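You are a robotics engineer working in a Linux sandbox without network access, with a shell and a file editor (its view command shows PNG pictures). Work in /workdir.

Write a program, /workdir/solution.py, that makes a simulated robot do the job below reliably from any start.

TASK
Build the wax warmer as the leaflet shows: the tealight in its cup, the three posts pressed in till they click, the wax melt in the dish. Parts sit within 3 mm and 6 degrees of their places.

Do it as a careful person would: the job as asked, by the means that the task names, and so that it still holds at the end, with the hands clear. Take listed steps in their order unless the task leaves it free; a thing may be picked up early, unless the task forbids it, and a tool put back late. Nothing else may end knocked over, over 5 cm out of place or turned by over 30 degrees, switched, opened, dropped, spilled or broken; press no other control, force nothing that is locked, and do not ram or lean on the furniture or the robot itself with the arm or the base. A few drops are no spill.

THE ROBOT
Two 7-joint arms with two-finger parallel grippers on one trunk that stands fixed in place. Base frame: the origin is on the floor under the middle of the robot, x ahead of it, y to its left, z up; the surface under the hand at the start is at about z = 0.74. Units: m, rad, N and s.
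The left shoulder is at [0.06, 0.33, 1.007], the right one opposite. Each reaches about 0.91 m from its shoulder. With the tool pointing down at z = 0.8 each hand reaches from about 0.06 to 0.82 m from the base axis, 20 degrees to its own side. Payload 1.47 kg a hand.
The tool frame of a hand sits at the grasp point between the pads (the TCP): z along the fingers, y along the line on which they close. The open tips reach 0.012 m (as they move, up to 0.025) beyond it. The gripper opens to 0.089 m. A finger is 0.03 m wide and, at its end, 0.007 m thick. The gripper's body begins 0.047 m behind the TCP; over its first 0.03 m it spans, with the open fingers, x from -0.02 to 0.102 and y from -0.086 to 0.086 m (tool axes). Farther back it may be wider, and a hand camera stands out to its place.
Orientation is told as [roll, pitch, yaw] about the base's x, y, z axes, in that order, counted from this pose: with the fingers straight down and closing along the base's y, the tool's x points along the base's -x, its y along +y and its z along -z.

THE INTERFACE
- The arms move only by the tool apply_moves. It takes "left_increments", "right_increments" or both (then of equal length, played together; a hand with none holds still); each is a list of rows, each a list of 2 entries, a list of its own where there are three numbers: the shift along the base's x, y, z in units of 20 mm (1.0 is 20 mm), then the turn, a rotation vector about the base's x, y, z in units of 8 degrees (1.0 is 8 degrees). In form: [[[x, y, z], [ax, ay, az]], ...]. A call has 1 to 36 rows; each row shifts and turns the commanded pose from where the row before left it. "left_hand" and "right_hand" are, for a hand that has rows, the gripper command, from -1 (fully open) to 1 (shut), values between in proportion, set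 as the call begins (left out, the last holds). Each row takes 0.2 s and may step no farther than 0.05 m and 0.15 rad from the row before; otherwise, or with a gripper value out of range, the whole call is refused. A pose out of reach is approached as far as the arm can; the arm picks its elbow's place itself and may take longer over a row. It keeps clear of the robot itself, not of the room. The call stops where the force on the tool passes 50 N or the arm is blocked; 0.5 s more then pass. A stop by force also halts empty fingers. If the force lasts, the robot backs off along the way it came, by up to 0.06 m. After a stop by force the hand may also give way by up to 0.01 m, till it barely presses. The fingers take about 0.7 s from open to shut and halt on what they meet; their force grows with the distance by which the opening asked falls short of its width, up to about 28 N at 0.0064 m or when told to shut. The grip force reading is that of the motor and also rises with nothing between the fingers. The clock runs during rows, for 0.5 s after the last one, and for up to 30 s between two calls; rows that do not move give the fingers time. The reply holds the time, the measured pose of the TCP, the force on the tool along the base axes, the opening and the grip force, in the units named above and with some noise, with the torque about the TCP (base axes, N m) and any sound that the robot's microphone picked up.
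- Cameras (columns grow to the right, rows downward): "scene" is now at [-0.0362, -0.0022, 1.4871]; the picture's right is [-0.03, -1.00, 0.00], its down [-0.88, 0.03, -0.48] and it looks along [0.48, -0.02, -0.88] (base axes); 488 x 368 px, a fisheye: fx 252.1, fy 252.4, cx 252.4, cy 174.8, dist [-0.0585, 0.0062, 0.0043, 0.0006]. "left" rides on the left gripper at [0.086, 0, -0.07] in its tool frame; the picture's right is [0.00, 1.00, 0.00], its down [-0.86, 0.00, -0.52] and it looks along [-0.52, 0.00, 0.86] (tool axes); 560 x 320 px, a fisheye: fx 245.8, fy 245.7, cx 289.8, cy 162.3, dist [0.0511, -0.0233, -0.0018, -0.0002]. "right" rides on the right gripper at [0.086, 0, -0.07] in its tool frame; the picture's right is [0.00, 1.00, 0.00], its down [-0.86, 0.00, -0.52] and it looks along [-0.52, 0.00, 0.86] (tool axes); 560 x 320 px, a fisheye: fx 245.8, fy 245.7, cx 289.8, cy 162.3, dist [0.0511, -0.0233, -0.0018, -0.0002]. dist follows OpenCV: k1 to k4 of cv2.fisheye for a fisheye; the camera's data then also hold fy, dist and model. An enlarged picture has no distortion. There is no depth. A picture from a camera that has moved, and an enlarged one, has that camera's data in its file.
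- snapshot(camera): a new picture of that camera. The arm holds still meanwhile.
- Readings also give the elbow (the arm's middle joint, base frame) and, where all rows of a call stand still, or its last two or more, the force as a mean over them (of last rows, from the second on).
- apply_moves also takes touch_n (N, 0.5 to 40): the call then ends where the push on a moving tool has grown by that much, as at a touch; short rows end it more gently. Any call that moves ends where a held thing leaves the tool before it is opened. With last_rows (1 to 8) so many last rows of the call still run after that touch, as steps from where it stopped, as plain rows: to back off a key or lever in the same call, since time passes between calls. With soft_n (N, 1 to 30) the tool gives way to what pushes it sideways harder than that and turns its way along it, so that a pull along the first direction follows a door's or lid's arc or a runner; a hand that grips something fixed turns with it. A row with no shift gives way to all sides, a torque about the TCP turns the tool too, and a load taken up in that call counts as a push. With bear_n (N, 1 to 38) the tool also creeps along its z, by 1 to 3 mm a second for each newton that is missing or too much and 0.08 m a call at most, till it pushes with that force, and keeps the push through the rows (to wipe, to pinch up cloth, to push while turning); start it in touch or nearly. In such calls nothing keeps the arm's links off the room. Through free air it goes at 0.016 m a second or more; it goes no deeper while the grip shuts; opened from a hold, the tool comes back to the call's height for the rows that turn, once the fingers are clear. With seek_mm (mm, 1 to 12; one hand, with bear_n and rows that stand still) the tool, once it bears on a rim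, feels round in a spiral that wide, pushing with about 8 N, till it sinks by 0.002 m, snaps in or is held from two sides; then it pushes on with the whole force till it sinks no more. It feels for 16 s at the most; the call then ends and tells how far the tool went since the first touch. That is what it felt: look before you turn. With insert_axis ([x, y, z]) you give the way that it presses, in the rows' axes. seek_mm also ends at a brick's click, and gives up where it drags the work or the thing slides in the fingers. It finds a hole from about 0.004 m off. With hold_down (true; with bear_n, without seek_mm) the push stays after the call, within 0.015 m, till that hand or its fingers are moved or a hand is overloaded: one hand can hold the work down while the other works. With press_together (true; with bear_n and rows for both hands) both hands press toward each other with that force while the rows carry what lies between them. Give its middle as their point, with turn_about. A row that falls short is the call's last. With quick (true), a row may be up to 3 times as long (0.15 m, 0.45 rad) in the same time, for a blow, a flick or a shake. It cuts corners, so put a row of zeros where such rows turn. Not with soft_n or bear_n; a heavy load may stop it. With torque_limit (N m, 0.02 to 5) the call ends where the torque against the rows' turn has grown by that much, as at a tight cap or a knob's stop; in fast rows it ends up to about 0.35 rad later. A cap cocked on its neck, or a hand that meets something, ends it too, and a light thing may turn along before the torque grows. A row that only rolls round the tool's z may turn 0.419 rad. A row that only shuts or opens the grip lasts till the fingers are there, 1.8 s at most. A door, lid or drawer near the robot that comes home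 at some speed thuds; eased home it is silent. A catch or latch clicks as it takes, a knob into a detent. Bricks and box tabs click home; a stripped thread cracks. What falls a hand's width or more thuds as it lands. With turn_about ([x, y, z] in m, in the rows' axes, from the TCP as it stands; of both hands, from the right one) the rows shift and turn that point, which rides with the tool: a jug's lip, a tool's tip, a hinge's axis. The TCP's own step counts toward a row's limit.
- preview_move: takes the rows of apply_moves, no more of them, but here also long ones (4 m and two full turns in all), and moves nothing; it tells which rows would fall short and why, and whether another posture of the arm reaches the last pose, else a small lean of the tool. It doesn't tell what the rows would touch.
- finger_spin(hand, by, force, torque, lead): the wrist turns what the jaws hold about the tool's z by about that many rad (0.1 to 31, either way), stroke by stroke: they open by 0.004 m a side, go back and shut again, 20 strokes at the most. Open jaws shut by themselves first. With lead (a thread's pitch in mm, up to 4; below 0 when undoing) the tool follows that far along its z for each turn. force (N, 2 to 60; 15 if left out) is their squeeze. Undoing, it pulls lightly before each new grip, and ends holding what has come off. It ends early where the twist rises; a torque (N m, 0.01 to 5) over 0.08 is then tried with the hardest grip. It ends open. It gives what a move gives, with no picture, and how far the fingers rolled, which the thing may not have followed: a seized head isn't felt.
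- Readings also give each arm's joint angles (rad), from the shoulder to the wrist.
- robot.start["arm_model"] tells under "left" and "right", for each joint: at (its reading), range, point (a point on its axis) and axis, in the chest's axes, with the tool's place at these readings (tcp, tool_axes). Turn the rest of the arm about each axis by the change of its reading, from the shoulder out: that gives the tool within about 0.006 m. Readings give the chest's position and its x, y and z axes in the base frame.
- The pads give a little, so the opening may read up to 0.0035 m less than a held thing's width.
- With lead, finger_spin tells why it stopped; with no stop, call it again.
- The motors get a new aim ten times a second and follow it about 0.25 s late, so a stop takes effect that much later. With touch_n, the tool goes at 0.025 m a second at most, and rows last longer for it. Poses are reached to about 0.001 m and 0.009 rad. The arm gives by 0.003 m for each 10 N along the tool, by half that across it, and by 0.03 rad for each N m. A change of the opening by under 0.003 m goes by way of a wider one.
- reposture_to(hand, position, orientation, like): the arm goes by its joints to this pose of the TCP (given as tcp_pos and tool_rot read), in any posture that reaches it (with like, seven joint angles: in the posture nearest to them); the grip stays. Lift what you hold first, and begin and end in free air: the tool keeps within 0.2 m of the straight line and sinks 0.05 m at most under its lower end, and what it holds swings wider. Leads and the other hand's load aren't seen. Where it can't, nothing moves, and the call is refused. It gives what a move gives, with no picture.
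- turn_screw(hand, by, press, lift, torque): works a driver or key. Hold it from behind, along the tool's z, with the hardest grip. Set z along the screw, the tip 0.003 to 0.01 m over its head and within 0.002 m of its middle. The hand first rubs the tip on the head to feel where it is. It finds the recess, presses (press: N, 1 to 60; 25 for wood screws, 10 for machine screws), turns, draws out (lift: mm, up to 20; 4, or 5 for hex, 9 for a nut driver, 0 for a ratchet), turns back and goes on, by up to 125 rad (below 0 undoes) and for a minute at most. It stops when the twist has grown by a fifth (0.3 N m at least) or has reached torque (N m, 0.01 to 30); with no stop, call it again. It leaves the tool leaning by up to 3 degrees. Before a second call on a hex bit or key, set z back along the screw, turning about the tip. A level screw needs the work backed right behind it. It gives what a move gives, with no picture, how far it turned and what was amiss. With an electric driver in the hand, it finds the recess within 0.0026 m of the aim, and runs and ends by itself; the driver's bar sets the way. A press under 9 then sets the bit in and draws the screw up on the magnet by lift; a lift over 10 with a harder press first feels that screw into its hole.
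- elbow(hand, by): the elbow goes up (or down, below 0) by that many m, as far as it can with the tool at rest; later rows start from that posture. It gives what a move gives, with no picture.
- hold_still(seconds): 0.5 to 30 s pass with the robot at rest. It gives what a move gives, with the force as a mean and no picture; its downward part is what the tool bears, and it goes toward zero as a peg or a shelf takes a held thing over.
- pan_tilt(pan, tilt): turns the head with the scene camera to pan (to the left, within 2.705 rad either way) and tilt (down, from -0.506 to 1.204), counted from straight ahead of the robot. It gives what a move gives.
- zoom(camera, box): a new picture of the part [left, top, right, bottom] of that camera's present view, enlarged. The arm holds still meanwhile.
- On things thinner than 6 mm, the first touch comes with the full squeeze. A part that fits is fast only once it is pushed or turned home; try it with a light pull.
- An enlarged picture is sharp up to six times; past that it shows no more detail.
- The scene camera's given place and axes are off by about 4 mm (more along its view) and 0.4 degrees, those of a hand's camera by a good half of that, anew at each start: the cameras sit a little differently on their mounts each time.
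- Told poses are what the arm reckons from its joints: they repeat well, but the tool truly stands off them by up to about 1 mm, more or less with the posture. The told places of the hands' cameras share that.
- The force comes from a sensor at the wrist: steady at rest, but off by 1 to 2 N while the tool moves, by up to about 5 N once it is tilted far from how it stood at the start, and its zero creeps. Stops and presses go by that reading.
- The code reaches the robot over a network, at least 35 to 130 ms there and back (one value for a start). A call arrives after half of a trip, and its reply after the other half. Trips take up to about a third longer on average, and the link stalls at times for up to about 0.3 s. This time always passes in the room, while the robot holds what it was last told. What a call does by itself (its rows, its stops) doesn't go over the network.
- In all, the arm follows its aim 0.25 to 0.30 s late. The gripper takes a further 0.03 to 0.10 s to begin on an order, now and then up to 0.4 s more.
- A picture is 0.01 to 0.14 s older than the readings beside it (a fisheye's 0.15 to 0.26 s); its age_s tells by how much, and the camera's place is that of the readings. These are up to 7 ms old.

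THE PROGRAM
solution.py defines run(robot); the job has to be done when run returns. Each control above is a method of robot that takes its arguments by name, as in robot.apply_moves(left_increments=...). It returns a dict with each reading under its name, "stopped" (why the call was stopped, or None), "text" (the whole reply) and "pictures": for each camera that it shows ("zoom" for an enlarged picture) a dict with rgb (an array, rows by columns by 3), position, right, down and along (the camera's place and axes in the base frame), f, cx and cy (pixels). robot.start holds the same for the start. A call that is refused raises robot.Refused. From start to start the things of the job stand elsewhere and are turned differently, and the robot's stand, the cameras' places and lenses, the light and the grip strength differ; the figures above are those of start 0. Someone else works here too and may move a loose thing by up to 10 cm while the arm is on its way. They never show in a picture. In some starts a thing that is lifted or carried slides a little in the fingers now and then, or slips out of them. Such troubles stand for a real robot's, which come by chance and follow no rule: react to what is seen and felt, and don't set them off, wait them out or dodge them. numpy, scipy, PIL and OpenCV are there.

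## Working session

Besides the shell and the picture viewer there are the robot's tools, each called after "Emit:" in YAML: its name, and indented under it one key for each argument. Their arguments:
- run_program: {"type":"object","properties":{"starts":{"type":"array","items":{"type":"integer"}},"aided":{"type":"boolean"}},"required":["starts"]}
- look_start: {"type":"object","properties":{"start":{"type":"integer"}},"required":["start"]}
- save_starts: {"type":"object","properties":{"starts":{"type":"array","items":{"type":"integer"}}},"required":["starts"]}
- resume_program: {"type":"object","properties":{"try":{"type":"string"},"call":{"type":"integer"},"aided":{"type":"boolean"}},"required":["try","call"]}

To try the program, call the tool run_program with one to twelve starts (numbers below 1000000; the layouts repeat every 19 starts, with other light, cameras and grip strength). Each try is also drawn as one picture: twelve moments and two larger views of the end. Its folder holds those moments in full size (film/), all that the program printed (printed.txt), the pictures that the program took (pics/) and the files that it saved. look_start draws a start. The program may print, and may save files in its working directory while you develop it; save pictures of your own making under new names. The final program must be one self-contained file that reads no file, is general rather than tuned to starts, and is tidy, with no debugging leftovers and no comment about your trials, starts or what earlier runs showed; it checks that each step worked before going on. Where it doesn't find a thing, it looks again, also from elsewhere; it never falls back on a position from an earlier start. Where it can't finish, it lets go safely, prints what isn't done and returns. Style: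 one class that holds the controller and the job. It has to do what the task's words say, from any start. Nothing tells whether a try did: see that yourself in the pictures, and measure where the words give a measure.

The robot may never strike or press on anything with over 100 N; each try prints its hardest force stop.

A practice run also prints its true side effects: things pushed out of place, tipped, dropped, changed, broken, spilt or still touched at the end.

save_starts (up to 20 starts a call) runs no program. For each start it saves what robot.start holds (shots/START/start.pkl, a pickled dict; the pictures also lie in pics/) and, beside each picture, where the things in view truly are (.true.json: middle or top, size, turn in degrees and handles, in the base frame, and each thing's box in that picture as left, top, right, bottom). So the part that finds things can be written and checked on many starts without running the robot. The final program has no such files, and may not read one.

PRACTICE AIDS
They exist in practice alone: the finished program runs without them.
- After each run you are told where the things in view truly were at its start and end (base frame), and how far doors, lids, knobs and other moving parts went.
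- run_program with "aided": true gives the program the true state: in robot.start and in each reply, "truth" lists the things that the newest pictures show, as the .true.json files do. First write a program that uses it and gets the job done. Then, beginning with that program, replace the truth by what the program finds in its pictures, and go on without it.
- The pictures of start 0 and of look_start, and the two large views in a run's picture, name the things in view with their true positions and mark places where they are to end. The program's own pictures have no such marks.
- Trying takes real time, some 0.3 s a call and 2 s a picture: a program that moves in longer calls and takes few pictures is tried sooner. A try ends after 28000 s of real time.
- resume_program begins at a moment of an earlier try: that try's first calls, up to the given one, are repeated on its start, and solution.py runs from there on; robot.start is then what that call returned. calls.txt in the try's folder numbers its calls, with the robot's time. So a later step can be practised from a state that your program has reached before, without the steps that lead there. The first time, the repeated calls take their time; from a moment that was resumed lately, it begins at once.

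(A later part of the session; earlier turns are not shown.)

```bash
cd /workdir && sed -n 284,492p src/g_job.py
```

```text
        return all([self.spot(part, views, tint, [self.base, *self.parts]) or part is not wanted for part in lost])

    def go_look(self, part, target, distance, unlike=None):
        """Brings a hand to where it has a free view of the target, if need be unlike an earlier view."""
        places = [target] if self.base.frame is None else [target, self.middle(self.base)]
        hands = sorted(HANDS, key=lambda hand: np.sum(np.linalg.norm(places - self.arms[hand].points[0], axis=1) ** 6))
        for hand, further in product(hands, (0, 0.06)):
            for tool in look_poses(self.arms[hand], target, distance + further):
                view = self.seen_past(Record(frame=tool @ CAMERA_MOUNT, screens=[]), part)
                if unlike and angle(unit(target - view.frame[:3, 3]), unit(target - unlike.frame[:3, 3])) < 35:
                    continue
                if (screened(view, target + np.array(triple(15, 10)) * MM).sum() <= (1 if further else 0)
                        and self.is_clear(transform(tool, gripper_points(WIDEST)), None, 0.02, 0.03)
                        and self.can_follow(hand, [tool])):
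                    self.work_with(hand)
                    self.travel(hand, tool, WIDEST)
                    return hand
        raise Setback(f"no hand gets a view of the {part.kind}")

    def inspect(self, part, point, reach=0.03, level=CHART_LEVEL):
        """Measures a part's pose near a point, from two sides unless it plainly stands. Gives the hand used."""
        def close_view(middle, margin):
            view = self.hand_view(hand, middle, size_of(part.kind) + margin)
            return self.without_twins(self.seen_past(view, part), part, level)

        hand = self.go_look(part, point, reach + (0.19 if part is self.base else 0.17))
        first = view = close_view(point, reach)
        frame, score = locate(part.kind, self.shape_of(part), view, point, reach, level)
        needed = FOUND
        self.note("inspect", hand, part.kind, score, part=Record(kind=part.kind, frame=frame), view=view)  # DEBUG
        if score > LIKELY and (level > CHART_LEVEL or angle(frame[:3, 2], UP) > (2.5 if part.kind == "post" else 27)):
            middle = transform(frame, middle_of(part.kind))
            hand = self.go_look(part, middle, 0.22, unlike=first)
            view, needed = close_view(middle, 0.03), LIKELY if score > PLAIN else CERTAIN
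            frame, score = triangulate(part.kind, frame, first, view)
            frame = with_true_top(part.kind, frame, first)
            self.note("second", hand, part.kind, score, part=Record(kind=part.kind, frame=frame), view=view)  # DEBUG
        if score < needed or (part is not self.base and self.is_buried(transform(frame, skin(part.kind)))):
            part.decoys = part.decoys[-1:] + [point]
            raise Setback(f"the {part.kind} isn't there")
        frame = with_true_top(part.kind, frame, view)
        self.note_pose(part, rested(part.kind, frame, view, [TABLE_Z, TABLE_Z + BOARD_THICKNESS], 0.0045))
        self.note("final", part=part)  # DEBUG
        return hand

    def leads(self, part):
        """Where to inspect for a part: where it was slid, on the base, where the head sees it, where a hand does."""
        last = np.array([0.6, 0, TABLE_Z]) if part.frame is None else np.append(self.middle(part)[:2], TABLE_Z)
        if is_near(last, part.stuck_at[-1:], 0.025):
            start, end = part.stuck_at[-2:][0], part.stuck_at[-1]
            yield (start + end) / 2, 0.02 + np.linalg.norm(end - start) / 2, CHART_LEVEL
        if self.is_at_base(part):
            for height in sorted({30, max(30, SEATS[part.kind][0][2])}, reverse=True):
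                perch = transform(self.base.frame, UP * height * MM)
                yield perch + UP * 0.02, 0.06, perch[2]
        for _ in range(3):
            if not self.survey(part):
                break
            yield self.middle(part), 0.03, CHART_LEVEL
        part.decoys = []
        grid = [np.array([ahead, side, TABLE_Z]) for ahead, side in product((0.7, 0.45), (0, -0.22, 0.22, -0.44, 0.44))]
        for place in sorted([last, *grid], key=lambda place: np.linalg.norm(place - last)):
            with suppress(Setback):
                view = self.hand_view(self.go_look(part, place, 0.3), place, 0.2)
                if self.spot(part, [view], chart([view]), [other for other in self.parts if other.kind == part.kind]):
                    self.forget_mistaken(part)
                    yield self.middle(part), 0.04, CHART_LEVEL

    def forget_mistaken(self, part):
        """Forgets the places of other parts that this one was taken for from afar."""
        for other in self.parts:
            if other.kind != part.kind and other.seat is None and other.frame is not None:
                if np.linalg.norm(self.middle(other) - self.middle(part)) < size_of(other.kind) + 0.008 < 0.05:
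                    other.frame = None

    def find(self, part):
        """Looks for a part till a hand has seen it from close by. Gives that hand."""
        for lead in self.leads(part):
            with suppress(Setback):
                return self.inspect(part, *lead)
        raise Setback(f"the {part.kind} is nowhere to be seen")

    def base_in(self, view):
        """The base's pose as a view shows it, near where it is known to be, and its score."""
        return search("base", [pointed(self.base.frame, UP)], self.seen_past(view, self.base), 0.012,
                      freedom((3, 3, 1), (0.05, 0.05, 3)), self.shape_of(self.base))

    def measure_base(self, hand):
        """Renews the base's pose from where the hand is now."""
        top = max([26 * MM] + [part.seat[2] for part in self.parts if part.seat is not None])
        view = self.hand_view(hand, transform(self.base.frame, UP * (top + 26 * MM) / 2), 0.085)
        frame, score = self.base_in(view)
        self.note("base", score, part=Record(kind="base", frame=frame), view=view, shape=self.shape_of(self.base))  # DEBUG
        self.base_is_lost = score < FOUND
        if self.base_is_lost:
            raise Setback("the base isn't where it was")
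        self.note_pose(self.base, frame)

    def side_view(self, hand, part, middle):
        """What the idle hand sees of a held part, brought into line with the base if that shows."""
        idle, = HANDS.keys() - {hand}
        camera = self.aim[idle] @ CAMERA_MOUNT
        self.parked.discard(idle)
        with suppress(Setback):
            self.move(idle, [pointed(camera, unit(middle - camera[:3, 3])) @ inverse(CAMERA_MOUNT)])
        view = self.hand_view(idle, middle - 0.025 * UP, 0.09)
        view.screens.append(gripper_screen(shifted(self.tool(hand), self.bias[hand]), self.opening(hand)))
        frame, score = self.base_in(view)
        self.note("sidebase", score, np.round(difference(frame, self.base.frame)[0] / MM, 1))  # DEBUG
        if score > FOUND:
            view.frame = shifted(view.frame, difference(frame, self.base.frame)[0])
        return self.seen_past(view, part)

    def measure_grasp(self, hand, part, grasp):
        """Where the tool is in the held part's frame, as the part may have slid in the fingers."""
        middle = transform(self.tool(hand) @ inverse(grasp), middle_of(part.kind))
        own = self.hand_view(hand, middle, size_of(part.kind) + 0.02)
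        side = self.side_view(hand, part, middle)
        self.keep("held", kind=part.kind, own=own, side=side, grasp=grasp, hand=hand)  # DEBUG
        part.frame = held_pose(part.kind, own.tool @ inverse(grasp), own, side)
        self.note("held", *LAST, np.round(difference(own.tool @ inverse(grasp), part.frame)[0] / MM, 1), part=part, view=own)  # DEBUG
        self.note("side", part=part, view=side)  # DEBUG
        return inverse(part.frame) @ own.tool

    # ------------------------------------------------------------------------ planning

    def placements(self, kind, goal, grasp):
        """The tool poses that put a part down at a goal, raised where the fingers must stay higher."""
        fingertips = transform(grasp, pad_points(KINDS[kind].width * MM))[:, 2].min()
        gap = max(0.0, KINDS[kind].guard * MM - fingertips) if goal.seat is not None else 0.0
        frame = goal.frame if goal.seat is None else self.base.frame @ pose(goal.seat + gap * UP)
        return frame @ turns_of(KINDS[kind].step) @ grasp, gap

    def fits(self, part, tool, play, strict):
        """Whether the gripper has room to close and open there."""
        width = KINDS[part.kind].width * MM
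        points = np.concatenate([pad_points(width), gripper_points(width + play)])
        margins = (play / 2 - 2.6 * MM, 0.5 * MM) if strict else (-0.3 * MM, -4 * MM)
        return self.is_clear(transform(tool, points), part, *margins)

    def plan(self, part, goals, hands):
        """The easiest hand, grasp, goal and placement by which the part gets to one of the goals."""
        poses, costs = grasps(part.kind)
        picks = part.frame @ poses
        for failed in part.failed:
            costs = costs + 4.0 * (np.abs(picks[:, :3, 1] @ failed[:3, 1]) > 0.93)
        has_room = cache(lambda k, strict: self.fits(part, picks[k], 0.011, strict))
        for goal, strict, hand in product(goals, (True, False), hands):
            efforts = costs + strain(self.arms[hand], picks)
            usable = [k for k in np.flatnonzero(np.isfinite(efforts)) if has_room(k, strict)]
            if not usable:
                continue
            places = np.array([self.placements(part.kind, goal, poses[k])[0] for k in usable])
            efforts = efforts[usable, None] + strain(self.arms[hand], places)
            verdicts, followed = {}, 0
            for row, column in zip(*np.unravel_index(np.argsort(efforts, axis=None), efforts.shape)):
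                if np.isinf(efforts[row, column]) or followed > 150:
                    break
                pick, place = picks[usable[row]], places[row, column]
                key, descent = tuple(np.round(place, 4).flat), [shifted(place, 0.05 * UP), place]
                if key not in verdicts:
                    verdicts[key] = self.fits(part, place, 0.006, strict) and self.can_follow(hand, descent)
                if verdicts[key]:
                    followed += 1
                    if self.can_follow(hand, [shifted(pick, 0.05 * UP), pick, *descent]):
                        self.note("plan", hand, strict, followed, round(efforts[row, column], 1), "lean", round(angle(-pick[:3, 2], UP)), round(angle(-place[:3, 2], UP)), "cost", costs[usable[row]])  # DEBUG
                        return Record(hand=hand, grasp=poses[usable[row]], goal=goal, place=place)
        return None

    def seats_for(self, part):
        """The free seats for a part on the base, those farthest from the robot first."""
        seats = [seat for seat in np.array(SEATS[part.kind]) * MM
                 if not any(np.array_equal(seat, other.seat) for other in self.parts)]
        return [Record(seat=seat) for seat in sorted(seats, key=lambda seat: -transform(self.base.frame, seat)[0])]

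    def free_places(self, part):
        """Goals on the bare table, within easy reach of both hands, to put a part down for a new grip."""
        tilts = [-90] if part.kind == "post" else [90, 103] if part.frame[2, 2] < -0.4 else [0, 20, 40]
        stances = [pose(turn=(0, np.radians(tilt), 0)) @ pose(-middle_of(part.kind)) for tilt in tilts]
        spots = np.array(list(product(np.arange(0.34, 0.7, 0.04), np.arange(-0.32, 0.33, 0.04), [TABLE_Z])))
        spots = sorted((spot for spot in spots if self.is_clear(spot + skin("base") + 0.003 * UP, None, 0.015, 0.0)),
                       key=lambda spot: np.linalg.norm((spot - HANDY_SPOT) * (1, 0.5, 0)))
        return [Record(seat=None, frame=pose(spot - UP * lowest_point(part.kind, stance)) @ yawed(turn) @ stance)
                for turn, stance, spot in product((0, 50, -50, 100, -100), stances, spots[:6:2])]

    def can_slide(self, points, slide, part, margin):
        return all(self.is_clear(points + share * slide, part, margin, 0.0)
                   for share in np.linspace(0, 1, int(np.linalg.norm(slide) / 0.012) + 2))

    def ways_out(self, part):
        """A part's slides that at most graze something, first those that lead soonest to room for a grip."""
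        def is_free(slide, after=0.0):
            points = transform(part.frame, skin(part.kind)) + 0.003 * UP + after + 0.4 * slide
            return any(self.can_slide(points + aside * MM * np.cross(unit(slide), UP), 0.6 * slide, part, 0.0)
                       for aside in (0, 5, -5, 11, -11))

        @cache
        def grips_at(*shift):
            picks = shifted(part.frame, shift) @ grasps(part.kind)[0]
            picks = picks[np.isfinite([strain(arm, picks) for arm in self.arms.values()]).any(axis=0)]
            return len(list(islice((pick for pick in picks if self.fits(part, pick, 0.011, True)), 12)))

        def drawback(slide):
            end = self.middle(part) + slide
            later = sum(grips_at(*np.round(slide + further, 2)) for further in slides if is_free(further, slide))
            return is_near(end, part.stuck_at, 0.012), -grips_at(*slide), -later, np.linalg.norm(end - HANDY_SPOT)

        turns = (-12, 0, 12, 90, 168, 180, 192, 270) if part.kind == "post" else range(0, 360, 45)
        slides = [transform(yawed(turn), length * unit(part.frame[:3, 2] * (1, 1, 0)))
```

```bash
cd /workdir && cat src/e_find.py
```

```text
# ---------------------------------------------------------------------------- finding things

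CELL = 0.002
CHART_LEVEL = TABLE_Z + BOARD_THICKNESS / 2
CHART_CORNER = np.array([0.2, -0.9])
CHART_CELLS = CHART_CORNER + CELL * np.moveaxis(np.mgrid[:440, :900], 0, -1)

# The ways a part may rest: its tilts, by how much a guess may be turned (degrees), and a handicap.
ROUND_STANCES = [([0, 12, 24], 8, 0), ([38, 52, 90], 8, 0.08), ([150, 166, 180], 8, 0.08)]
STANCES = {"base": [([0], (0.3, 0.3, 5), 0)],
           "ring": [([0, 13], 8, 0), ([23, 32, 42], 8, 0.04)],
           "post": [([0, 5], 1.5, 0), ([90], (1, 1, 7), 0.06), ([30, 45, 58, 70, 80, 102], 7, 0.1)]}
STEADY_BONUS = 1.4  # how much more evidence it takes to believe that a post is propped up

# Where the wick and the melt's dome show, up to which slant, and their least span of log(brightness).
TOP_FACES = {"tealight": Record(radius=4.5, height=18, slant=78, contrast=0.2),
             "melt": Record(radius=11, height=13, slant=55, contrast=0.075)}


def likeness(tint, kind):
    """From 0 to 1: how well tints suit a part. Glazed parts may also mirror the lamp."""
    middle, tolerance = np.float32(KINDS[kind].colour)
    alike = 1 / (1 + np.sum(((tint - middle) / tolerance) ** 6, axis=-1))
    return np.maximum(alike, 0.5 * (tint[..., 2] > 5.5)) if kind in ("cup", "dish") else alike


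@cache
def extent(kind):
    """The radius and the height of a part."""
    reaches = [solid.profile.max(axis=0) + (np.hypot(*solid.at[:2]), solid.at[2]) for solid in SHAPES[kind]]
    return np.max(reaches, axis=0)


def middle_of(kind):
    return UP * extent(kind)[1] / 2


def size_of(kind):
    """The radius of the ball round a part's middle that holds it."""
    return np.hypot(*extent(kind) / (1, 2))


@cache
def turns_of(step):
    return np.array([yawed(turn) for turn in range(0, 360, step)])


@cache
def skin(kind):
    """Points spread over a part's surface."""
    points = []
    for solid in SHAPES[kind]:
        for low, high in zip(solid.profile, np.roll(solid.profile, -1, axis=0)):
            for radius, height in np.linspace(low, high, int(np.linalg.norm(high - low) / 0.008 + 0.8), endpoint=False):
                turns = np.linspace(0, 2 * np.pi, int(radius / 0.0012), endpoint=False)
                points += [solid.at + (radius * np.cos(turn), radius * np.sin(turn), height) for turn in turns]
    return np.array(points)


def attitudes(kind, tilts):
    """Turned poses, close enough together that one of them is near any with such a tilt."""
    spins = range(0, {"base": 360, "ring": 120}.get(kind, 1), 10)
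    for tilt in tilts:
        count = int(1 + np.sin(np.radians(tilt)) * size_of(kind) / 0.0013)
        for azimuth, spin in product(np.linspace(0, 360, count, endpoint=False), spins):
            yield yawed(azimuth) @ pose(turn=(0, -np.radians(tilt), 0)) @ yawed(spin) @ pose(-middle_of(kind))


def lowest_point(kind, frame):
    return transform(frame, skin(kind))[:, 2].min()


def resting_guesses(kind, tilts, eye, point, level):
    """Poses of a part that rests on a level with its middle on the ray to a point."""
    for attitude in attitudes(kind, tilts):
        height = level - lowest_point(kind, attitude)
        yield shifted(attitude, eye + (point - eye) * (height - eye[2]) / (point[2] - eye[2]))


def evidence_maps(view, kind, scale):
    """A shrunk picture's edges by their direction in eight maps, and a ninth of the part's colour."""
    small = cv2.resize(view.rgb, None, fx=scale, fy=scale, interpolation=cv2.INTER_AREA)
    down, across = np.gradient(small, axis=(0, 1))
    colour = cv2.blur(small, (5, 5))
    edges = [edge_strength(0.6 * (across * np.cos(turn) + down * np.sin(turn)), colour)
             for turn in np.arange(8) * np.pi / 8]
    maps = [cv2.GaussianBlur(cv2.dilate(np.maximum(edges[k] - edges[k - 4], 0), None), (0, 0), 0.8) for k in range(8)]
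    return np.float32(maps + [likeness(tints(small), kind)])


def colour_share(kind, shape, frame, view):
    """How much of a part has its colour, leaving out what other solids of the shape cover."""
    points = transform(frame, skin(kind))
    pixels = project(view, points)
    covered = shape_screen(shape[len(SHAPES[kind]):], frame)(points, view.frame[:3, 3])
    shows = in_picture(view, pixels) & ~screened(view, points) & ~covered
    share = float(likeness(tints(sample(view.rgb, pixels[shows])), kind).mean()) if shows.any() else 0.0
    only_tin_shows = kind == "tealight" and transform(inverse(frame), view.frame[:3, 3])[2] < 0.05
    return 2 * share if only_tin_shows else share


def votes_for(kind, shape, guesses, view, reach):
    """For each guessed pose: how well it suits the view when slid by up to reach, and the slid pose."""
    size = pixel_size(view, guesses[0][:3, 3])
    scale = min(1.0, size / (0.8 * MM))
    span = int(reach / size * scale)
    maps = np.pad(evidence_maps(view, kind, scale), ((0, 0), (span, span), (span, span)))
    windows = np.lib.stride_tricks.sliding_window_view(maps, (2 * span + 1,) * 2, axis=(1, 2))
    for guess in guesses:
        _, pixels, normals = seen_edges(shape, guess, view)
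        inner = project(view, transform(guess, skin(kind)[::3]))
        inner = inner[in_picture(view, inner)]
        if len(pixels) < 15 or not len(inner):
            yield 0.0, guess
            continue
        layers = np.round(np.arctan2(normals[:, 1], normals[:, 0]) * 8 / np.pi).astype(int) % 8
        pixels, inner = (((spots + 0.5) * scale).astype(int) for spots in (pixels, inner))
        votes = (windows[layers, pixels[:, 1], pixels[:, 0]].mean(axis=0)
                 + 0.5 * windows[8, inner[:, 1], inner[:, 0]].mean(axis=0))
        row, column = np.unravel_index(votes.argmax(), votes.shape)
        slide = view.frame[:3, :2] @ (column - span, row - span) * size / scale
        ray = unit(guess[:3, 3] + slide - view.frame[:3, 3])
        yield votes.max(), shifted(guess, slide - ray * slide[2] / min(ray[2], -0.3))


def search(kind, guesses, view, reach, leeway, shape=None):
    """Slides the guessed poses over the view and refines the best. Gives a pose and its score."""
    guesses, shape = list(guesses), shape or SHAPES[kind]
    widths = np.geomspace(max(2.5, 2 * MM / pixel_size(view, guesses[0][:3, 3])), 1, 5)
    fits, best = [], sorted(votes_for(kind, shape, guesses, view, reach), key=lambda entry: -entry[0])[:4]
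    if reach > 0.03:  # a long slide changes the outline, so it is drawn and slid anew
        best = votes_for(kind, shape, [guess for _, guess in best], view, 0.025)
    for _, guess in best:
        frame, score = refine(shape, guess, view, leeway, widths=widths)
        fits.append((frame, score * min(1.0, 0.3 + 1.4 * colour_share(kind, shape, frame, view))))
    return max(fits, key=lambda entry: entry[1])


def evidence(shape, frame, view, score):
    """How much of a view a pose explains: more edges found count for more."""
    return len(seen_edges(shape, frame, view)[0]) * max(score - 0.25, 0.01 * score)


def locate(kind, shape, view, point, reach, level=CHART_LEVEL):
    """A part's pose and score near a point. It counts as fallen only on clearly more evidence."""
    options = [(shape, *stance) for stance in STANCES.get(kind, ROUND_STANCES)]
    if kind == "post" and level == CHART_LEVEL:
        options.insert(0, (shape + SHAPES["holder"], *STANCES[kind][0]))
    fits = []
    for shape, tilts, turn, handicap in options:
        guesses = resting_guesses(kind, tilts, view.frame[:3, 3], point, level)
        frame, score = search(kind, guesses, view, reach, freedom((6, 6, 3), turn), shape)
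        fits.append((evidence(shape, frame, view, score - handicap), frame, score - handicap))
        if fits[0][2] > 0.6:
            break
    return max(fits, key=lambda entry: entry[0])[1:]


def steady_posts(frame, view, level):
    """Poses of a post that stands plumb or lies flat on a level, about where the view shows it."""
    eye, (radius, length) = view.frame[:3, 3], extent("post")
    for slide in np.arange(-18, 19, 6) * MM:
        rays = transform(frame, np.outer((slide, slide + length), UP)) - eye
        ends = eye + rays * (level + radius - eye[2]) / rays[:, 2:]
        for foot, tip in (ends, ends[::-1]):
            yield pose(foot - radius * UP)
            yield pointed(pose((foot + tip) / 2), unit(tip - foot)) @ pose(-middle_of("post"))


def steady_post_fit(frames, views, level):
    """The evidence, pose and score of the steady pose on a level that suits two sightings of a post best."""
    shape, guesses = SHAPES["post"], [guess for seen in zip(frames, views) for guess in steady_posts(*seen, level)]
    votes = np.sum([[vote for vote, _ in votes_for("post", shape, guesses, view, 0.002)] for view in views], axis=0)
    fits = []
    for k, (lead, other) in product(np.argsort(-votes)[:20], (views, views[::-1])):
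        fit, score = refine(shape, guesses[k], lead, freedom((4, 4, 0.3), (0.3, 0.3, 4)), widths=(8, 6, 3, 1.5, 1))
        refit, rescore = refine(shape, fit, other, freedom(1, 0.5), widths=(3, 1.5, 1))
        total = evidence(shape, fit, lead, score) + evidence(shape, refit, other, rescore)
        fits.append((STEADY_BONUS * total, fit, (score + rescore) / 2))
    return max(fits, key=lambda entry: entry[0] * entry[2] ** 2)


def triangulate(kind, frame, first, second):
    """Settles from a second view what the first leaves open: distance, lean, and which end is which."""
    middle = transform(frame, middle_of(kind))
    ray = unit(middle - first.frame[:3, 3])
    across = unit(np.cross(ray, frame[:3, 2]))
    leeway = freedom((1, 1, 5), (5, 2, 2), np.stack([across, np.cross(ray, across), ray], axis=1))
    fits = []
    for flip in (0, np.pi):
        guesses = [twisted(frame, np.append(ray * depth, across * (flip + swing)), middle)
                   for depth, swing in product(np.arange(-24, 25, 4) * MM, np.radians(np.arange(-24, 25, 6)))]
        fit, score = search(kind, guesses, second, 0.004, leeway)
        refit, rescore = search(kind, [fit], first, 0.004, freedom(2, 2))
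        total = evidence(SHAPES[kind], fit, second, score) + evidence(SHAPES[kind], refit, first, rescore)
        fits.append((total * (1 - 0.01 * flip) * (0.8 if fit[2, 2] < -0.3 else 1), fit, score))
    LAST[:] = [round(max(fits, key=lambda entry: entry[0])[0])]  # DEBUG
    if kind == "post":
        sightings = (frame, max(fits, key=lambda entry: entry[0])[1]), (first, second)
        fits += [steady_post_fit(*sightings, level) for level in LEVELS]
        LAST.append(round(max(fits[2:], key=lambda entry: entry[0])[0] / 1.4))  # DEBUG
    return max(fits, key=lambda entry: entry[0])[1:]


def with_true_top(kind, frame, view):
    """Settles which end of the tealight or the melt faces the view: the underside is plain."""
    if kind not in TOP_FACES:
        return frame
    face = TOP_FACES[kind]
    spoke = np.linspace((0, 0, face.height), (face.radius, 0, face.height), 16) * MM
    turned_over = pose(spoke[0], (np.pi, 0, 0))
    for facing in (frame, frame @ turned_over):
        if angle(facing[:3, 2], unit(view.frame[:3, 3] - transform(facing, spoke[0]))) < face.slant:
            pixels = project(view, np.array([transform(facing @ turn, spoke) for turn in turns_of(10)]))
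            smooth = cv2.GaussianBlur(view.rgb, (0, 0), 0.5 * MM / pixel_size(view, frame[:3, 3]))
            return facing if np.ptp(tints(sample(smooth, pixels))[..., 2]) > face.contrast else facing @ turned_over
    return frame


def rested(kind, frame, view, levels, tolerance):
    """The pose slid along the line of sight onto the nearest of the levels, if one is near."""
    tilt = angle(frame[:3, 2], UP)
    if abs(tilt - 90) < 30 and kind != "ring":  # rolled so that one of its grasps comes from straight above
        angles = np.degrees(np.arctan2(frame[1, 2], frame[0, 2])), 90 if abs(tilt - 90) < 3 else tilt
        turn = Rotation.from_euler("ZY", angles, degrees=True).as_matrix()
        frame = pose(transform(frame, middle_of(kind)), turn) @ pose(-middle_of(kind))
    levels = [TABLE_Z] if 12 < tilt < 27 else levels
    rise = min((level - lowest_point(kind, frame) for level in levels), key=abs)
    ray = transform(frame, middle_of(kind)) - view.frame[:3, 3]
    return shifted(frame, ray * rise / ray[2]) if abs(rise) < tolerance else frame


LAST = []  # DEBUG
def held_pose(kind, expected, own, side):
    """A held part's pose from two views. It may have sunk, risen, swung or spun between the pads."""
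    shape, axes, pivot = SHAPES[kind], own.tool[:3, :3], transform(own.tool, UP * 0.015)
    if kind == "ring":
        spun, _ = search(kind, [expected @ yawed(spin) for spin in range(-24, 25, 3)], own, 0.006, freedom(3, 3))
        expected = pose(expected[:3, 3], pointed(spun, expected[:3, 2])[:3, :3])
    downward = unit(axes[:, 1] * axes[2, 1] - UP)
    deepest = 0.006 + 1.2 * SLIDE * extent(kind)[1]
    slides = list(product(np.r_[0:deepest:0.002, -0.002:-deepest / 2:-0.002], (0, -0.003, 0.003), range(-20, 21, 4)))
    guesses = [twisted(expected, np.append(sunk * downward + aside * np.cross(downward, axes[:, 1]),
                                           np.radians(swing) * axes[:, 1]), pivot) for sunk, aside, swing in slides]
    doubts = np.array([0.03 * bool(sunk) + 0.06 * bool(aside) + 0.05 * bool(swing) + 0.004 * abs(swing)
                       for sunk, aside, swing in slides])
    votes = np.sum([[vote for vote, _ in votes_for(kind, shape, guesses, view, reach)]
                    for view, reach in ((own, 0), (side, 0.001))], axis=0)
    fits, leeway = [], freedom((0.8, 0.5, 0.8), (0.6, 1, 0.6), axes)
    for k in {slides.index((0, 0, 0)), *np.argsort(doubts / 2 - votes)[:12]}:
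        frame, score = refine(shape, guesses[k], own, leeway, pivot=pivot)
        fits.append((score + refine(shape, frame, side, leeway, widths=(3, 1.5, 1))[1] - doubts[k], frame))
        fits[-1] += (f"{score:.2f} {fits[-1][0]:.2f} {slides[k][0] / MM:.0f},{slides[k][1] / MM:.0f},{slides[k][2]}",)  # DEBUG
    LAST[:] = [max(fits, key=lambda entry: entry[0])[2]]  # DEBUG
    return max(fits, key=lambda entry: entry[0])[1]


def most_central(views, point):
    """The enlarged view that has the point nearest to its middle."""
    return min((view for view in views if view.dist is None),
               key=lambda view: np.linalg.norm(project(view, point) - len(view.rgb) / 2))


def chart(views):
    """The tints that the views show, laid out on the table; later views cover earlier ones."""
    points = np.dstack([CHART_CELLS, np.full(CHART_CELLS.shape[:2], CHART_LEVEL)])
    result = np.zeros(points.shape, np.float32)
    for view in views:
        pixels = project(view, points)
        shows = in_picture(view, pixels)
        result[shows] = tints(sample(view.rgb, pixels)[shows])
    return result


def disc(diameter):
    return cv2.getStructuringElement(cv2.MORPH_ELLIPSE, (int(diameter / CELL) | 1,) * 2)


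def patches(mask, width):
    """The regions of a chart's mask that are at least so wide, with their gaps and holes closed."""
    filled = np.uint8(ndimage.binary_fill_holes(cv2.morphologyEx(np.uint8(mask), cv2.MORPH_CLOSE, disc(0.006))))
    return cv2.morphologyEx(filled, cv2.MORPH_OPEN, disc(width))


def covered_by(parts, eye):
    """The chart's cells that these parts hide from the eye."""
    mask = np.zeros(CHART_CELLS.shape[:2], np.uint8)
    for part in parts:
        if part.frame is not None:
            rays = transform(part.frame, skin(part.kind)) - eye
            cells = ((eye + rays * (CHART_LEVEL - eye[2]) / rays[:, 2:])[:, :2] - CHART_CORNER) / CELL
            cv2.fillConvexPoly(mask, cv2.convexHull(np.int32(cells[:, ::-1] + 0.5)), 1)
    return mask > 0


def relief(tint, covered):
    """How high the fixtures on the table may stand: cork boards, cloth, and white card or basket."""
    smooth = cv2.GaussianBlur(tint, (0, 0), 1.5)
    redder = (smooth - np.median(smooth[60:300, 250:650], axis=(0, 1))) @ (1, 0.5, -0.1)
    boards = patches((redder > 0.085) & (redder < 0.25), 0.08)
    for contour in cv2.findContours(boards, cv2.RETR_EXTERNAL, cv2.CHAIN_APPROX_SIMPLE)[0]:
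        cv2.fillConvexPoly(boards, np.int32(np.round(cv2.boxPoints(cv2.minAreaRect(contour)))), 1)
    heights = BOARD_THICKNESS * cv2.erode(boards, None)
    white = (tint[..., 1] < 0.22) & (np.abs(tint[..., 0] - 0.04) < 0.12) & (tint[..., 2] > 4.3)
    for mask, tallest in ((tint[..., 0] < -0.15, 0.045), (white & ~covered, 0.27)):
        region = ndimage.binary_dilation(patches(mask, 0.16), iterations=28, mask=patches(mask, 0.065))
        inside = CELL * ndimage.distance_transform_edt(region)
        heights = np.maximum(heights, np.minimum(0.02 + 2.2 * inside, tallest) * region)
    return TABLE_Z + heights


def cut_back(heights, post):
    """The relief with its slopes moved back to where a post that lies at this pose would just touch them."""
    free = np.ones(heights.shape, np.uint8)
    ends = (transform(post, np.outer((0, 2), middle_of("post")))[:, :2] - CHART_CORNER) / CELL
    cv2.polylines(free, [np.int32(ends[:, ::-1] + 0.5)], False, 0)
    slopes = TABLE_Z + 2 * np.maximum(CELL * ndimage.distance_transform_edt(free) - 0.004, 0)
    return np.where(heights > TABLE_Z + 0.015, np.minimum(heights, slopes), heights)


def likely_spots(tint, kind, allowed, count):
    """The chart's places where a patch of the part's colour and size stands out the most."""
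    size = max(SHAPES[kind][0].profile[:, 0].max(), 0.012) / CELL
    alike = likeness(tint, kind)
    standing_out = cv2.GaussianBlur(alike, (0, 0), 0.6 * size) - 0.7 * cv2.GaussianBlur(alike, (0, 0), 1.5 * size)
    peaks = (standing_out == ndimage.maximum_filter(standing_out, int(0.05 / CELL))) & (standing_out > 0.03) & allowed
    return CHART_CELLS[peaks][np.argsort(-standing_out[peaks])[:count]]
```

```bash
cd /workdir && cat src/a_geom.py src/b_shapes.py src/c_cam.py src/d_fit.py
```

```text
"""Builds the wax warmer: cup, tealight, three posts, ring, dish and wax melt, in that order.

Poses are 4 x 4 matrices in the base frame. A part's origin is the middle of its underside and
its z is its axis. Lengths are in m, except in the shape tables, which are in mm.
"""
from contextlib import suppress
from functools import cache
from itertools import islice, product
from types import SimpleNamespace as Record

import cv2
import numpy as np
from scipy import ndimage
from scipy.spatial.transform import Rotation

MM = 0.001
UP = np.array([0.0, 0.0, 1.0])
TABLE_Z = 0.74
BOARD_THICKNESS = 0.009
LEVELS = (TABLE_Z, TABLE_Z + BOARD_THICKNESS, TABLE_Z + 0.026)  # the table, a board, the warmer's base
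SLIDE = 0.25  # the share of its height by which a held part may sink in the fingers


# ---------------------------------------------------------------------------- poses

def pose(position=(0, 0, 0), turn=(0, 0, 0)):
    """A pose from a position and either a rotation vector or a rotation matrix."""
    result = np.eye(4)
    result[:3, :3] = turn if np.ndim(turn) == 2 else Rotation.from_rotvec(turn).as_matrix()
    result[:3, 3] = position
    return result


def inverse(frame):
    return pose(-frame[:3, :3].T @ frame[:3, 3], frame[:3, :3].T)


def transform(frame, points):
    return np.asarray(points) @ frame[:3, :3].T + frame[:3, 3]


def shifted(frame, shift):
    return pose(frame[:3, 3] + shift, frame[:3, :3])


def difference(start, end):
    """The shift and the rotation vector, in base axes, that lead from one pose to another."""
    turn = Rotation.from_matrix(end[:3, :3] @ start[:3, :3].T).as_rotvec()
    return end[:3, 3] - start[:3, 3], turn


def between(start, end, share):
    shift, turn = difference(start, end)
    return pose(start[:3, 3] + share * shift, pose(turn=share * turn)[:3, :3] @ start[:3, :3])


def unit(vectors):
    return vectors / (np.linalg.norm(vectors, axis=-1, keepdims=True) + 1e-12)


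def angle(first, second):
    return np.degrees(np.arccos(np.clip(np.dot(first, second), -1, 1)))


def is_near(point, places, reach):
    return any(np.linalg.norm(point - place) < reach for place in places)


def pointed(frame, axis):
    """The pose turned the shortest way so that its z lies along the axis."""
    turn = unit(np.cross(frame[:3, 2], axis) + 1e-9 * frame[:3, 0]) * np.radians(angle(frame[:3, 2], axis))
    return pose(frame[:3, 3], pose(turn=turn)[:3, :3] @ frame[:3, :3])


def yawed(degrees):
    return pose(turn=UP * np.radians(degrees))


def hand_pose(position, heading, lean):
    """A tool pose with the camera toward the heading and the fingers leaning that way (degrees)."""
    tipped = pose(turn=(0, -np.radians(lean), 0)) @ pose(turn=(np.pi, 0, 0))
    return pose(position) @ yawed(heading) @ tipped


# ---------------------------------------------------------------------------- shapes

GRID_MM = 0.25
GRID_MARGIN_MM = 30


def lathe(profile, edges, places=((0, 0, 0),), ripple=0.0):
    """Solids of revolution: an (r, z) outline, its corners that show as edges, where copies stand."""
    profile = np.array(profile, float)
    rows, columns = ((profile.max(axis=0)[::-1] + 2 * GRID_MARGIN_MM) / GRID_MM).astype(int)
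    free = np.ones((rows, columns), np.uint8)
    cv2.fillPoly(free, [np.round((profile + (0, GRID_MARGIN_MM)) / GRID_MM).astype(np.int32)], 0)
    grid = (ndimage.distance_transform_edt(free) - ndimage.distance_transform_edt(1 - free)) * GRID_MM * MM
    return [Record(profile=profile * MM, edges=edges, grid=grid, ripple=ripple * MM, at=np.array(at) * MM)
            for at in places]


def placed(shape, offset):
    return [Record(**{**vars(solid), "at": solid.at + offset}) for solid in shape]


def triple(radius, height):
    return [(radius * np.cos(turn), radius * np.sin(turn), height) for turn in np.radians([0, 120, 240])]


SHAPES = {
    "base": (lathe([(0, 0), (61, 0), (63, 3.7), (63, 24.6), (61.5, 26), (0, 26)], [3])
             + lathe([(23.9, 0), (26.6, 0), (26.7, 4.6), (25.3, 5), (23.7, 3.6)], [0, 1, 2, 4], [(0, 0, 26)])
             + lathe([(5.35, 0), (8.55, 0), (8.65, 13.6), (7, 14.2), (5.3, 12.2)], [0, 1, 2, 4], triple(44, 26))),
    "cup": lathe([(0, 0), (21.8, 0), (23, 1.2), (23, 14.4), (22.4, 15), (21.1, 15), (19.65, 13.5), (19.65, 3), (0, 3)],
                 [2, 3, 5, 6]),
    "tealight": lathe([(0, 0.3), (19, 0.6), (19, 18), (0.9, 18.5), (0.9, 25), (0, 25)], [1, 2]),
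    "post": lathe([(0, 0), (4, 0), (5, 1), (5, 78), (3, 78), (3, 85.5), (1.2, 91), (0, 91)], [2, 3, 4, 6]),
    "ring": (lathe([(22.2, 0), (27.4, 0), (27.4, 9.4), (23.2, 10), (22.1, 8.8)], [0, 1, 2, 4])
             + lathe([(4.5, 0), (7.7, 0.4), (7.7, 9.4), (4.3, 10), (3.55, 9.2), (3.55, 1)], [1, 2, 4], triple(44, 0))
             + lathe([(0, 0), (4.5, 0), (4.5, 7), (0, 7)], [], triple(32, 0))),
    "dish": lathe([(0, 0), (19, 0), (21.2, 2), (21.2, 7), (26.5, 7), (29, 11), (29, 23.2), (28.4, 24), (26, 24),
                   (21, 11), (0, 11)], [1, 4, 5, 7, 8, 9]),
    "melt": lathe([(0, 0), (15.5, 0), (16.3, 1), (16.3, 13), (10, 16.5), (0, 18.5)], [2, 3], ripple=0.7),
    "holder": lathe([(6, 0), (12, 0), (12, 19.2), (11.2, 20), (7.1, 20), (6, 19)], [2, 4]),
}

# colour: middle and tolerance of log(red / green), log(green / blue) and log(brightness).
# width: across the grip. tips: heights for the fingertips on the part, the best first.
# guard: how high the fingertips must stay on the seated part. step: the turn that leaves it alike.
KINDS = {
    "base": Record(colour=((0.04, 0.08, 5.3), (0.10, 0.12, 0.7))),
    "cup": Record(colour=((0.72, 0.95, 4.2), (0.25, 0.55, 0.9)), width=46, tips=(4, 7, 10.5), guard=6, step=15),
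    "tealight": Record(colour=((0.03, 0.08, 5.4), (0.10, 0.12, 0.6)), width=38, tips=(8, 11.5), guard=12.5, step=15),
    "post": Record(colour=((0.42, 1.20, 4.3), (0.20, 0.60, 1.0)), width=10, tips=(36, 50), guard=16, step=15),
    "ring": Record(colour=((0.08, 0.10, 3.8), (0.18, 0.24, 0.85)), width=55, tips=(2, 4), guard=-50, step=120),
    "dish": Record(colour=((-0.52, 0.02, 4.5), (0.38, 0.15, 1.0)), width=58, tips=(12, 16), guard=11, step=15),
    "melt": Record(colour=((0.60, -0.20, 4.8), (0.32, 0.20, 1.0)), width=33.5, tips=(6.5, 4.5), guard=14, step=15),
}


def distance_to(shape, points):
    """The distance from points in a part's frame to its surface, below zero inside it."""
    result = np.full(points.shape[:-1], np.inf)
    for solid in shape:
        radius = np.hypot(points[..., 0] - solid.at[0], points[..., 1] - solid.at[1])
        height = points[..., 2] - solid.at[2] + GRID_MARGIN_MM * MM
        row = np.clip(height / (GRID_MM * MM) + 0.5, 0, solid.grid.shape[0] - 1).astype(int)
        column = np.clip(radius / (GRID_MM * MM) + 0.5, 0, solid.grid.shape[1] - 1).astype(int)
        result = np.minimum(result, solid.grid[row, column])
    return result


def circle_edge(solid, corner):
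    radius, height = solid.profile[corner]
    turns = np.linspace(0, 2 * np.pi, int(16 * np.sqrt(radius / MM)), endpoint=False)

    def at(turn):
        reach = radius + solid.ripple * np.abs(np.cos(4 * turn))
        return np.stack([reach * np.cos(turn), reach * np.sin(turn), np.full_like(turn, height)], axis=1)

    return at(turns) + solid.at, unit(at(turns + 0.01) - at(turns - 0.01))


def side_edges(solid, eye):
    """The straight lines along which the outer walls turn away from the eye."""
    eye = eye - solid.at
    for low, high in zip(solid.profile, solid.profile[1:]):
        widening, rise = high - low
        if rise < 3.5 * MM:
            continue
        cosine = (low[0] + widening / rise * (eye[2] - low[1])) / (np.hypot(eye[0], eye[1]) + 1e-9)
        for side in (-1, 1) if abs(cosine) < 1 else ():
            turn = np.arctan2(eye[1], eye[0]) + side * np.arccos(cosine)
            rim = low + np.linspace(0.1, 0.9, int(2 + rise / (3 * MM)))[:, None] * (high - low)
            rim[:, 0] += solid.ripple * 2 / 3
            points = np.stack([rim[:, 0] * np.cos(turn), rim[:, 0] * np.sin(turn), rim[:, 1]], axis=1)
            yield points + solid.at, np.tile(unit(points[-1] - points[0]), (len(points), 1))


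def outline(shape, eye):
    """Points and tangents of the edges that show from the eye, all in the part's frame."""
    if isinstance(shape, tuple):
        return shape
    pieces = [circle_edge(solid, corner) for solid in shape for corner in solid.edges]
    pieces += [edge for solid in shape if solid.edges for edge in side_edges(solid, eye)]
    points, tangents = (np.concatenate(column) for column in zip(*pieces))
    shows = ~behind_shape(shape, points, eye)
    return points[shows], tangents[shows]


def behind_shape(shape, points, eye):
    hidden = np.zeros(len(points), bool)
    rays = unit(eye - points)
    for solid in shape:
        radius, height = solid.profile.max(axis=0)
        enter, leave = span_in_box(solid.at - (radius, radius, 0), solid.at + (radius, radius, height), points, rays)
        meets = (leave > enter + 0.5 * MM) & ~hidden
        if not meets.any():
            continue
        steps = enter[meets, None] + (leave - enter)[meets, None] * np.linspace(0.02, 0.98, 24)
        along = points[meets, None] + steps[..., None] * rays[meets, None]
        hidden[meets] = distance_to([solid], along).min(axis=1) < -0.4 * MM
    return hidden


def span_in_box(low, high, points, rays):
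    """How far along each ray it enters and leaves a box; it misses where it leaves first."""
    rays = np.where(np.abs(rays) < 1e-9, 1e-9, rays)
    first, second = (low - points) / rays, (high - points) / rays
    return np.maximum(np.minimum(first, second).max(axis=1), 0), np.maximum(first, second).min(axis=1)


# ---------------------------------------------------------------------------- pictures

WOOD_HUE = (0.173, 0.303)


def tints(rgb):
    logs = np.log(rgb + 12)
    return np.stack([logs[..., 0] - logs[..., 1], logs[..., 1] - logs[..., 2], logs.mean(axis=-1)], axis=-1)


def make_camera(picture):
    """A camera's true pose in its told frame, and the gains that take its colour cast off the wooden table."""
    casts = tints(cv2.blur(np.asarray(picture["rgb"], np.float32), (5, 5)))[..., :2] - WOOD_HUE
    wooden = np.all(np.abs(casts) < 0.11, axis=-1)
    red, yellow = np.median(casts[wooden], axis=0) if wooden.mean() > 0.1 else (0, 0)
    return Record(correction=np.eye(4), gains=np.exp(np.float32([-red, 0, yellow])))


def make_view(picture, camera):
    axes = np.stack([picture["right"], picture["down"], picture["along"]], axis=1)
    told = pose(picture["position"], Rotation.from_matrix(axes).as_matrix())
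    return Record(
        rgb=cv2.GaussianBlur(np.asarray(picture["rgb"], np.float32) * camera.gains, (0, 0), 0.7),
        frame=told @ camera.correction,
        focal=np.array([picture["f"], picture.get("fy", picture["f"])]),
        centre=np.array([picture["cx"], picture["cy"]]),
        dist=np.array(picture["dist"]) if picture.get("model") == "fisheye" else None,
        screens=[])


def project(view, points):
    local = transform(inverse(view.frame), points)
    if view.dist is None:
        return local[..., :2] / np.maximum(local[..., 2:], MM) * view.focal + view.centre
    radius = np.linalg.norm(local[..., :2], axis=-1, keepdims=True) + 1e-12
    off_axis = np.arctan2(radius, local[..., 2:])
    bent = off_axis * np.polyval([*view.dist[::-1], 1], np.minimum(off_axis, 1.4) ** 2)
    return local[..., :2] / radius * bent * view.focal + view.centre


def pixel_size(view, point):
    return abs(transform(inverse(view.frame), point)[2]) / view.focal[0]


def sample(image, pixels):
    """The image's values at an array of pixels."""
    flat = np.asarray(pixels, np.float32).reshape(len(pixels), -1, 2)
    values = cv2.remap(image, flat, None, cv2.INTER_LINEAR, borderMode=cv2.BORDER_REPLICATE)
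    return values.reshape(pixels.shape[:-1] + image.shape[2:])


def in_picture(view, pixels, margin=3):
    return np.all((pixels > margin) & (pixels < np.array(view.rgb.shape[1::-1]) - margin), axis=-1)


# ---------------------------------------------------------------------------- fitting shapes to pictures

def edge_strength(change, colour):
    """From 0 to 1: how much a change per pixel looks like an edge; hue counts more than shade."""
    shade = np.sum(change * unit(colour + 8), axis=-1) ** 2
    hue = np.sum(change ** 2, axis=-1) - shade
    contrast = np.sqrt(shade + 9 * np.maximum(hue, 0)) / (np.linalg.norm(colour, axis=-1) + 40)
    return contrast ** 1.5 / (contrast ** 1.5 + 0.05 ** 1.5)


def screened(view, points):
    """Which points are hidden from the view by other things."""
    hidden = np.zeros(len(points), bool)
    for screen in view.screens:
        hidden |= screen(points, view.frame[:3, 3])
    return hidden


def seen_edges(shape, frame, view):
    """The part's edge points that the view shows: base-frame points, pixels and pixel normals."""
    eye = view.frame[:3, 3]
    points, tangents = outline(shape, transform(inverse(frame), eye))
    points, tangents = transform(frame, points), tangents @ frame[:3, :3].T
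    pixels = project(view, points)
    shows = in_picture(view, pixels) & ~screened(view, points)
    along = unit(project(view, points + 1e-4 * tangents) - pixels)
    return points[shows], pixels[shows], along[shows][:, ::-1] * (1, -1)


def edge_peaks(view, pixels, normals, reach):
    """Offsets and strengths of the picture's edges along each normal, within reach pixels."""
    steps = np.arange(-reach - 2, reach + 3)
    sideways = (normals[:, ::-1] * (1, -1))[:, None, None] * np.array([-3, -1.5, 0, 1.5, 3])[:, None]
    line = pixels[:, None] + steps[:, None] * normals[:, None]
    colours = sample(view.rgb, line[:, :, None] + sideways).mean(axis=2)
    change = (colours[:, 2:] - colours[:, :-2]) / 2
    strength = edge_strength(change, ndimage.uniform_filter1d(colours, 9, axis=1)[:, 1:-1])
    before, middle, after = strength[:, :-2], strength[:, 1:-1], strength[:, 2:]
    peak = (middle >= before) & (middle > after)
    fraction = np.clip((after - before) / (2 * (2 * middle - before - after) + 1e-9), -0.5, 0.5)
    return steps[2:-2] + fraction, middle * peak


def freedom(shift, turn, axes=np.eye(3)):
    """Columns of shift and turn (mm and degrees, along the axes) by which a guess may be off."""
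    sizes = np.concatenate([np.broadcast_to(shift, 3) * MM, np.radians(np.broadcast_to(turn, 3))])
    return np.kron(np.eye(2), axes) * sizes


def twisted(frame, twist, pivot):
    return pose(pivot + twist[:3], twist[3:]) @ pose(-pivot) @ frame


def refine(shape, start, view, leeway, prior=None, pivot=None, widths=(6, 3, 1.5, 1)):
    """Fits a pose to the edges of a view. Gives the pose and the share of its edges found."""
    prior = start if prior is None else prior
    anchor = np.zeros(3) if pivot is None else transform(inverse(prior), pivot)
    stiffness = np.linalg.inv(leeway @ leeway.T)
    frame, score = start, 0.0
    for width in widths:
        points, pixels, normals = seen_edges(shape, frame, view)
        if len(points) < 15:
            return frame, 0.0
        offsets, strengths = edge_peaks(view, pixels, normals, int(2.5 * width) + 2)
        slope = np.stack([np.sum((project(view, points + 1e-5 * axis) - pixels) * normals, axis=1) / 1e-5
                          for axis in np.eye(3)], axis=1)
        middle = transform(frame, anchor)
        jacobian = np.hstack([slope, np.cross(points - middle, slope)])
        moved = np.concatenate([middle - transform(prior, anchor), difference(prior, frame)[1]])
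        twist = np.zeros(6)
        for spread in width * np.geomspace(1, 0.6, 6):
            match = strengths ** 2 * np.exp(-0.5 * ((offsets - (jacobian @ twist)[:, None]) / spread) ** 2)
            total = match.sum(axis=1) + 1e-9
            weighted = jacobian.T * (total / (total + 0.1) / (3 * spread ** 2 + 1))
            twist = np.linalg.solve(weighted @ jacobian + stiffness,
                                    weighted @ ((match * offsets).sum(axis=1) / total) - stiffness @ moved)
        frame = twisted(frame, twist, middle)
        misses = (offsets - (jacobian @ twist)[:, None]) / max(0.8, 0.25 * MM / pixel_size(view, points[0]))
        score = float(np.mean(np.max(strengths * np.exp(-0.5 * misses ** 2), axis=1)))
    return frame, score
```

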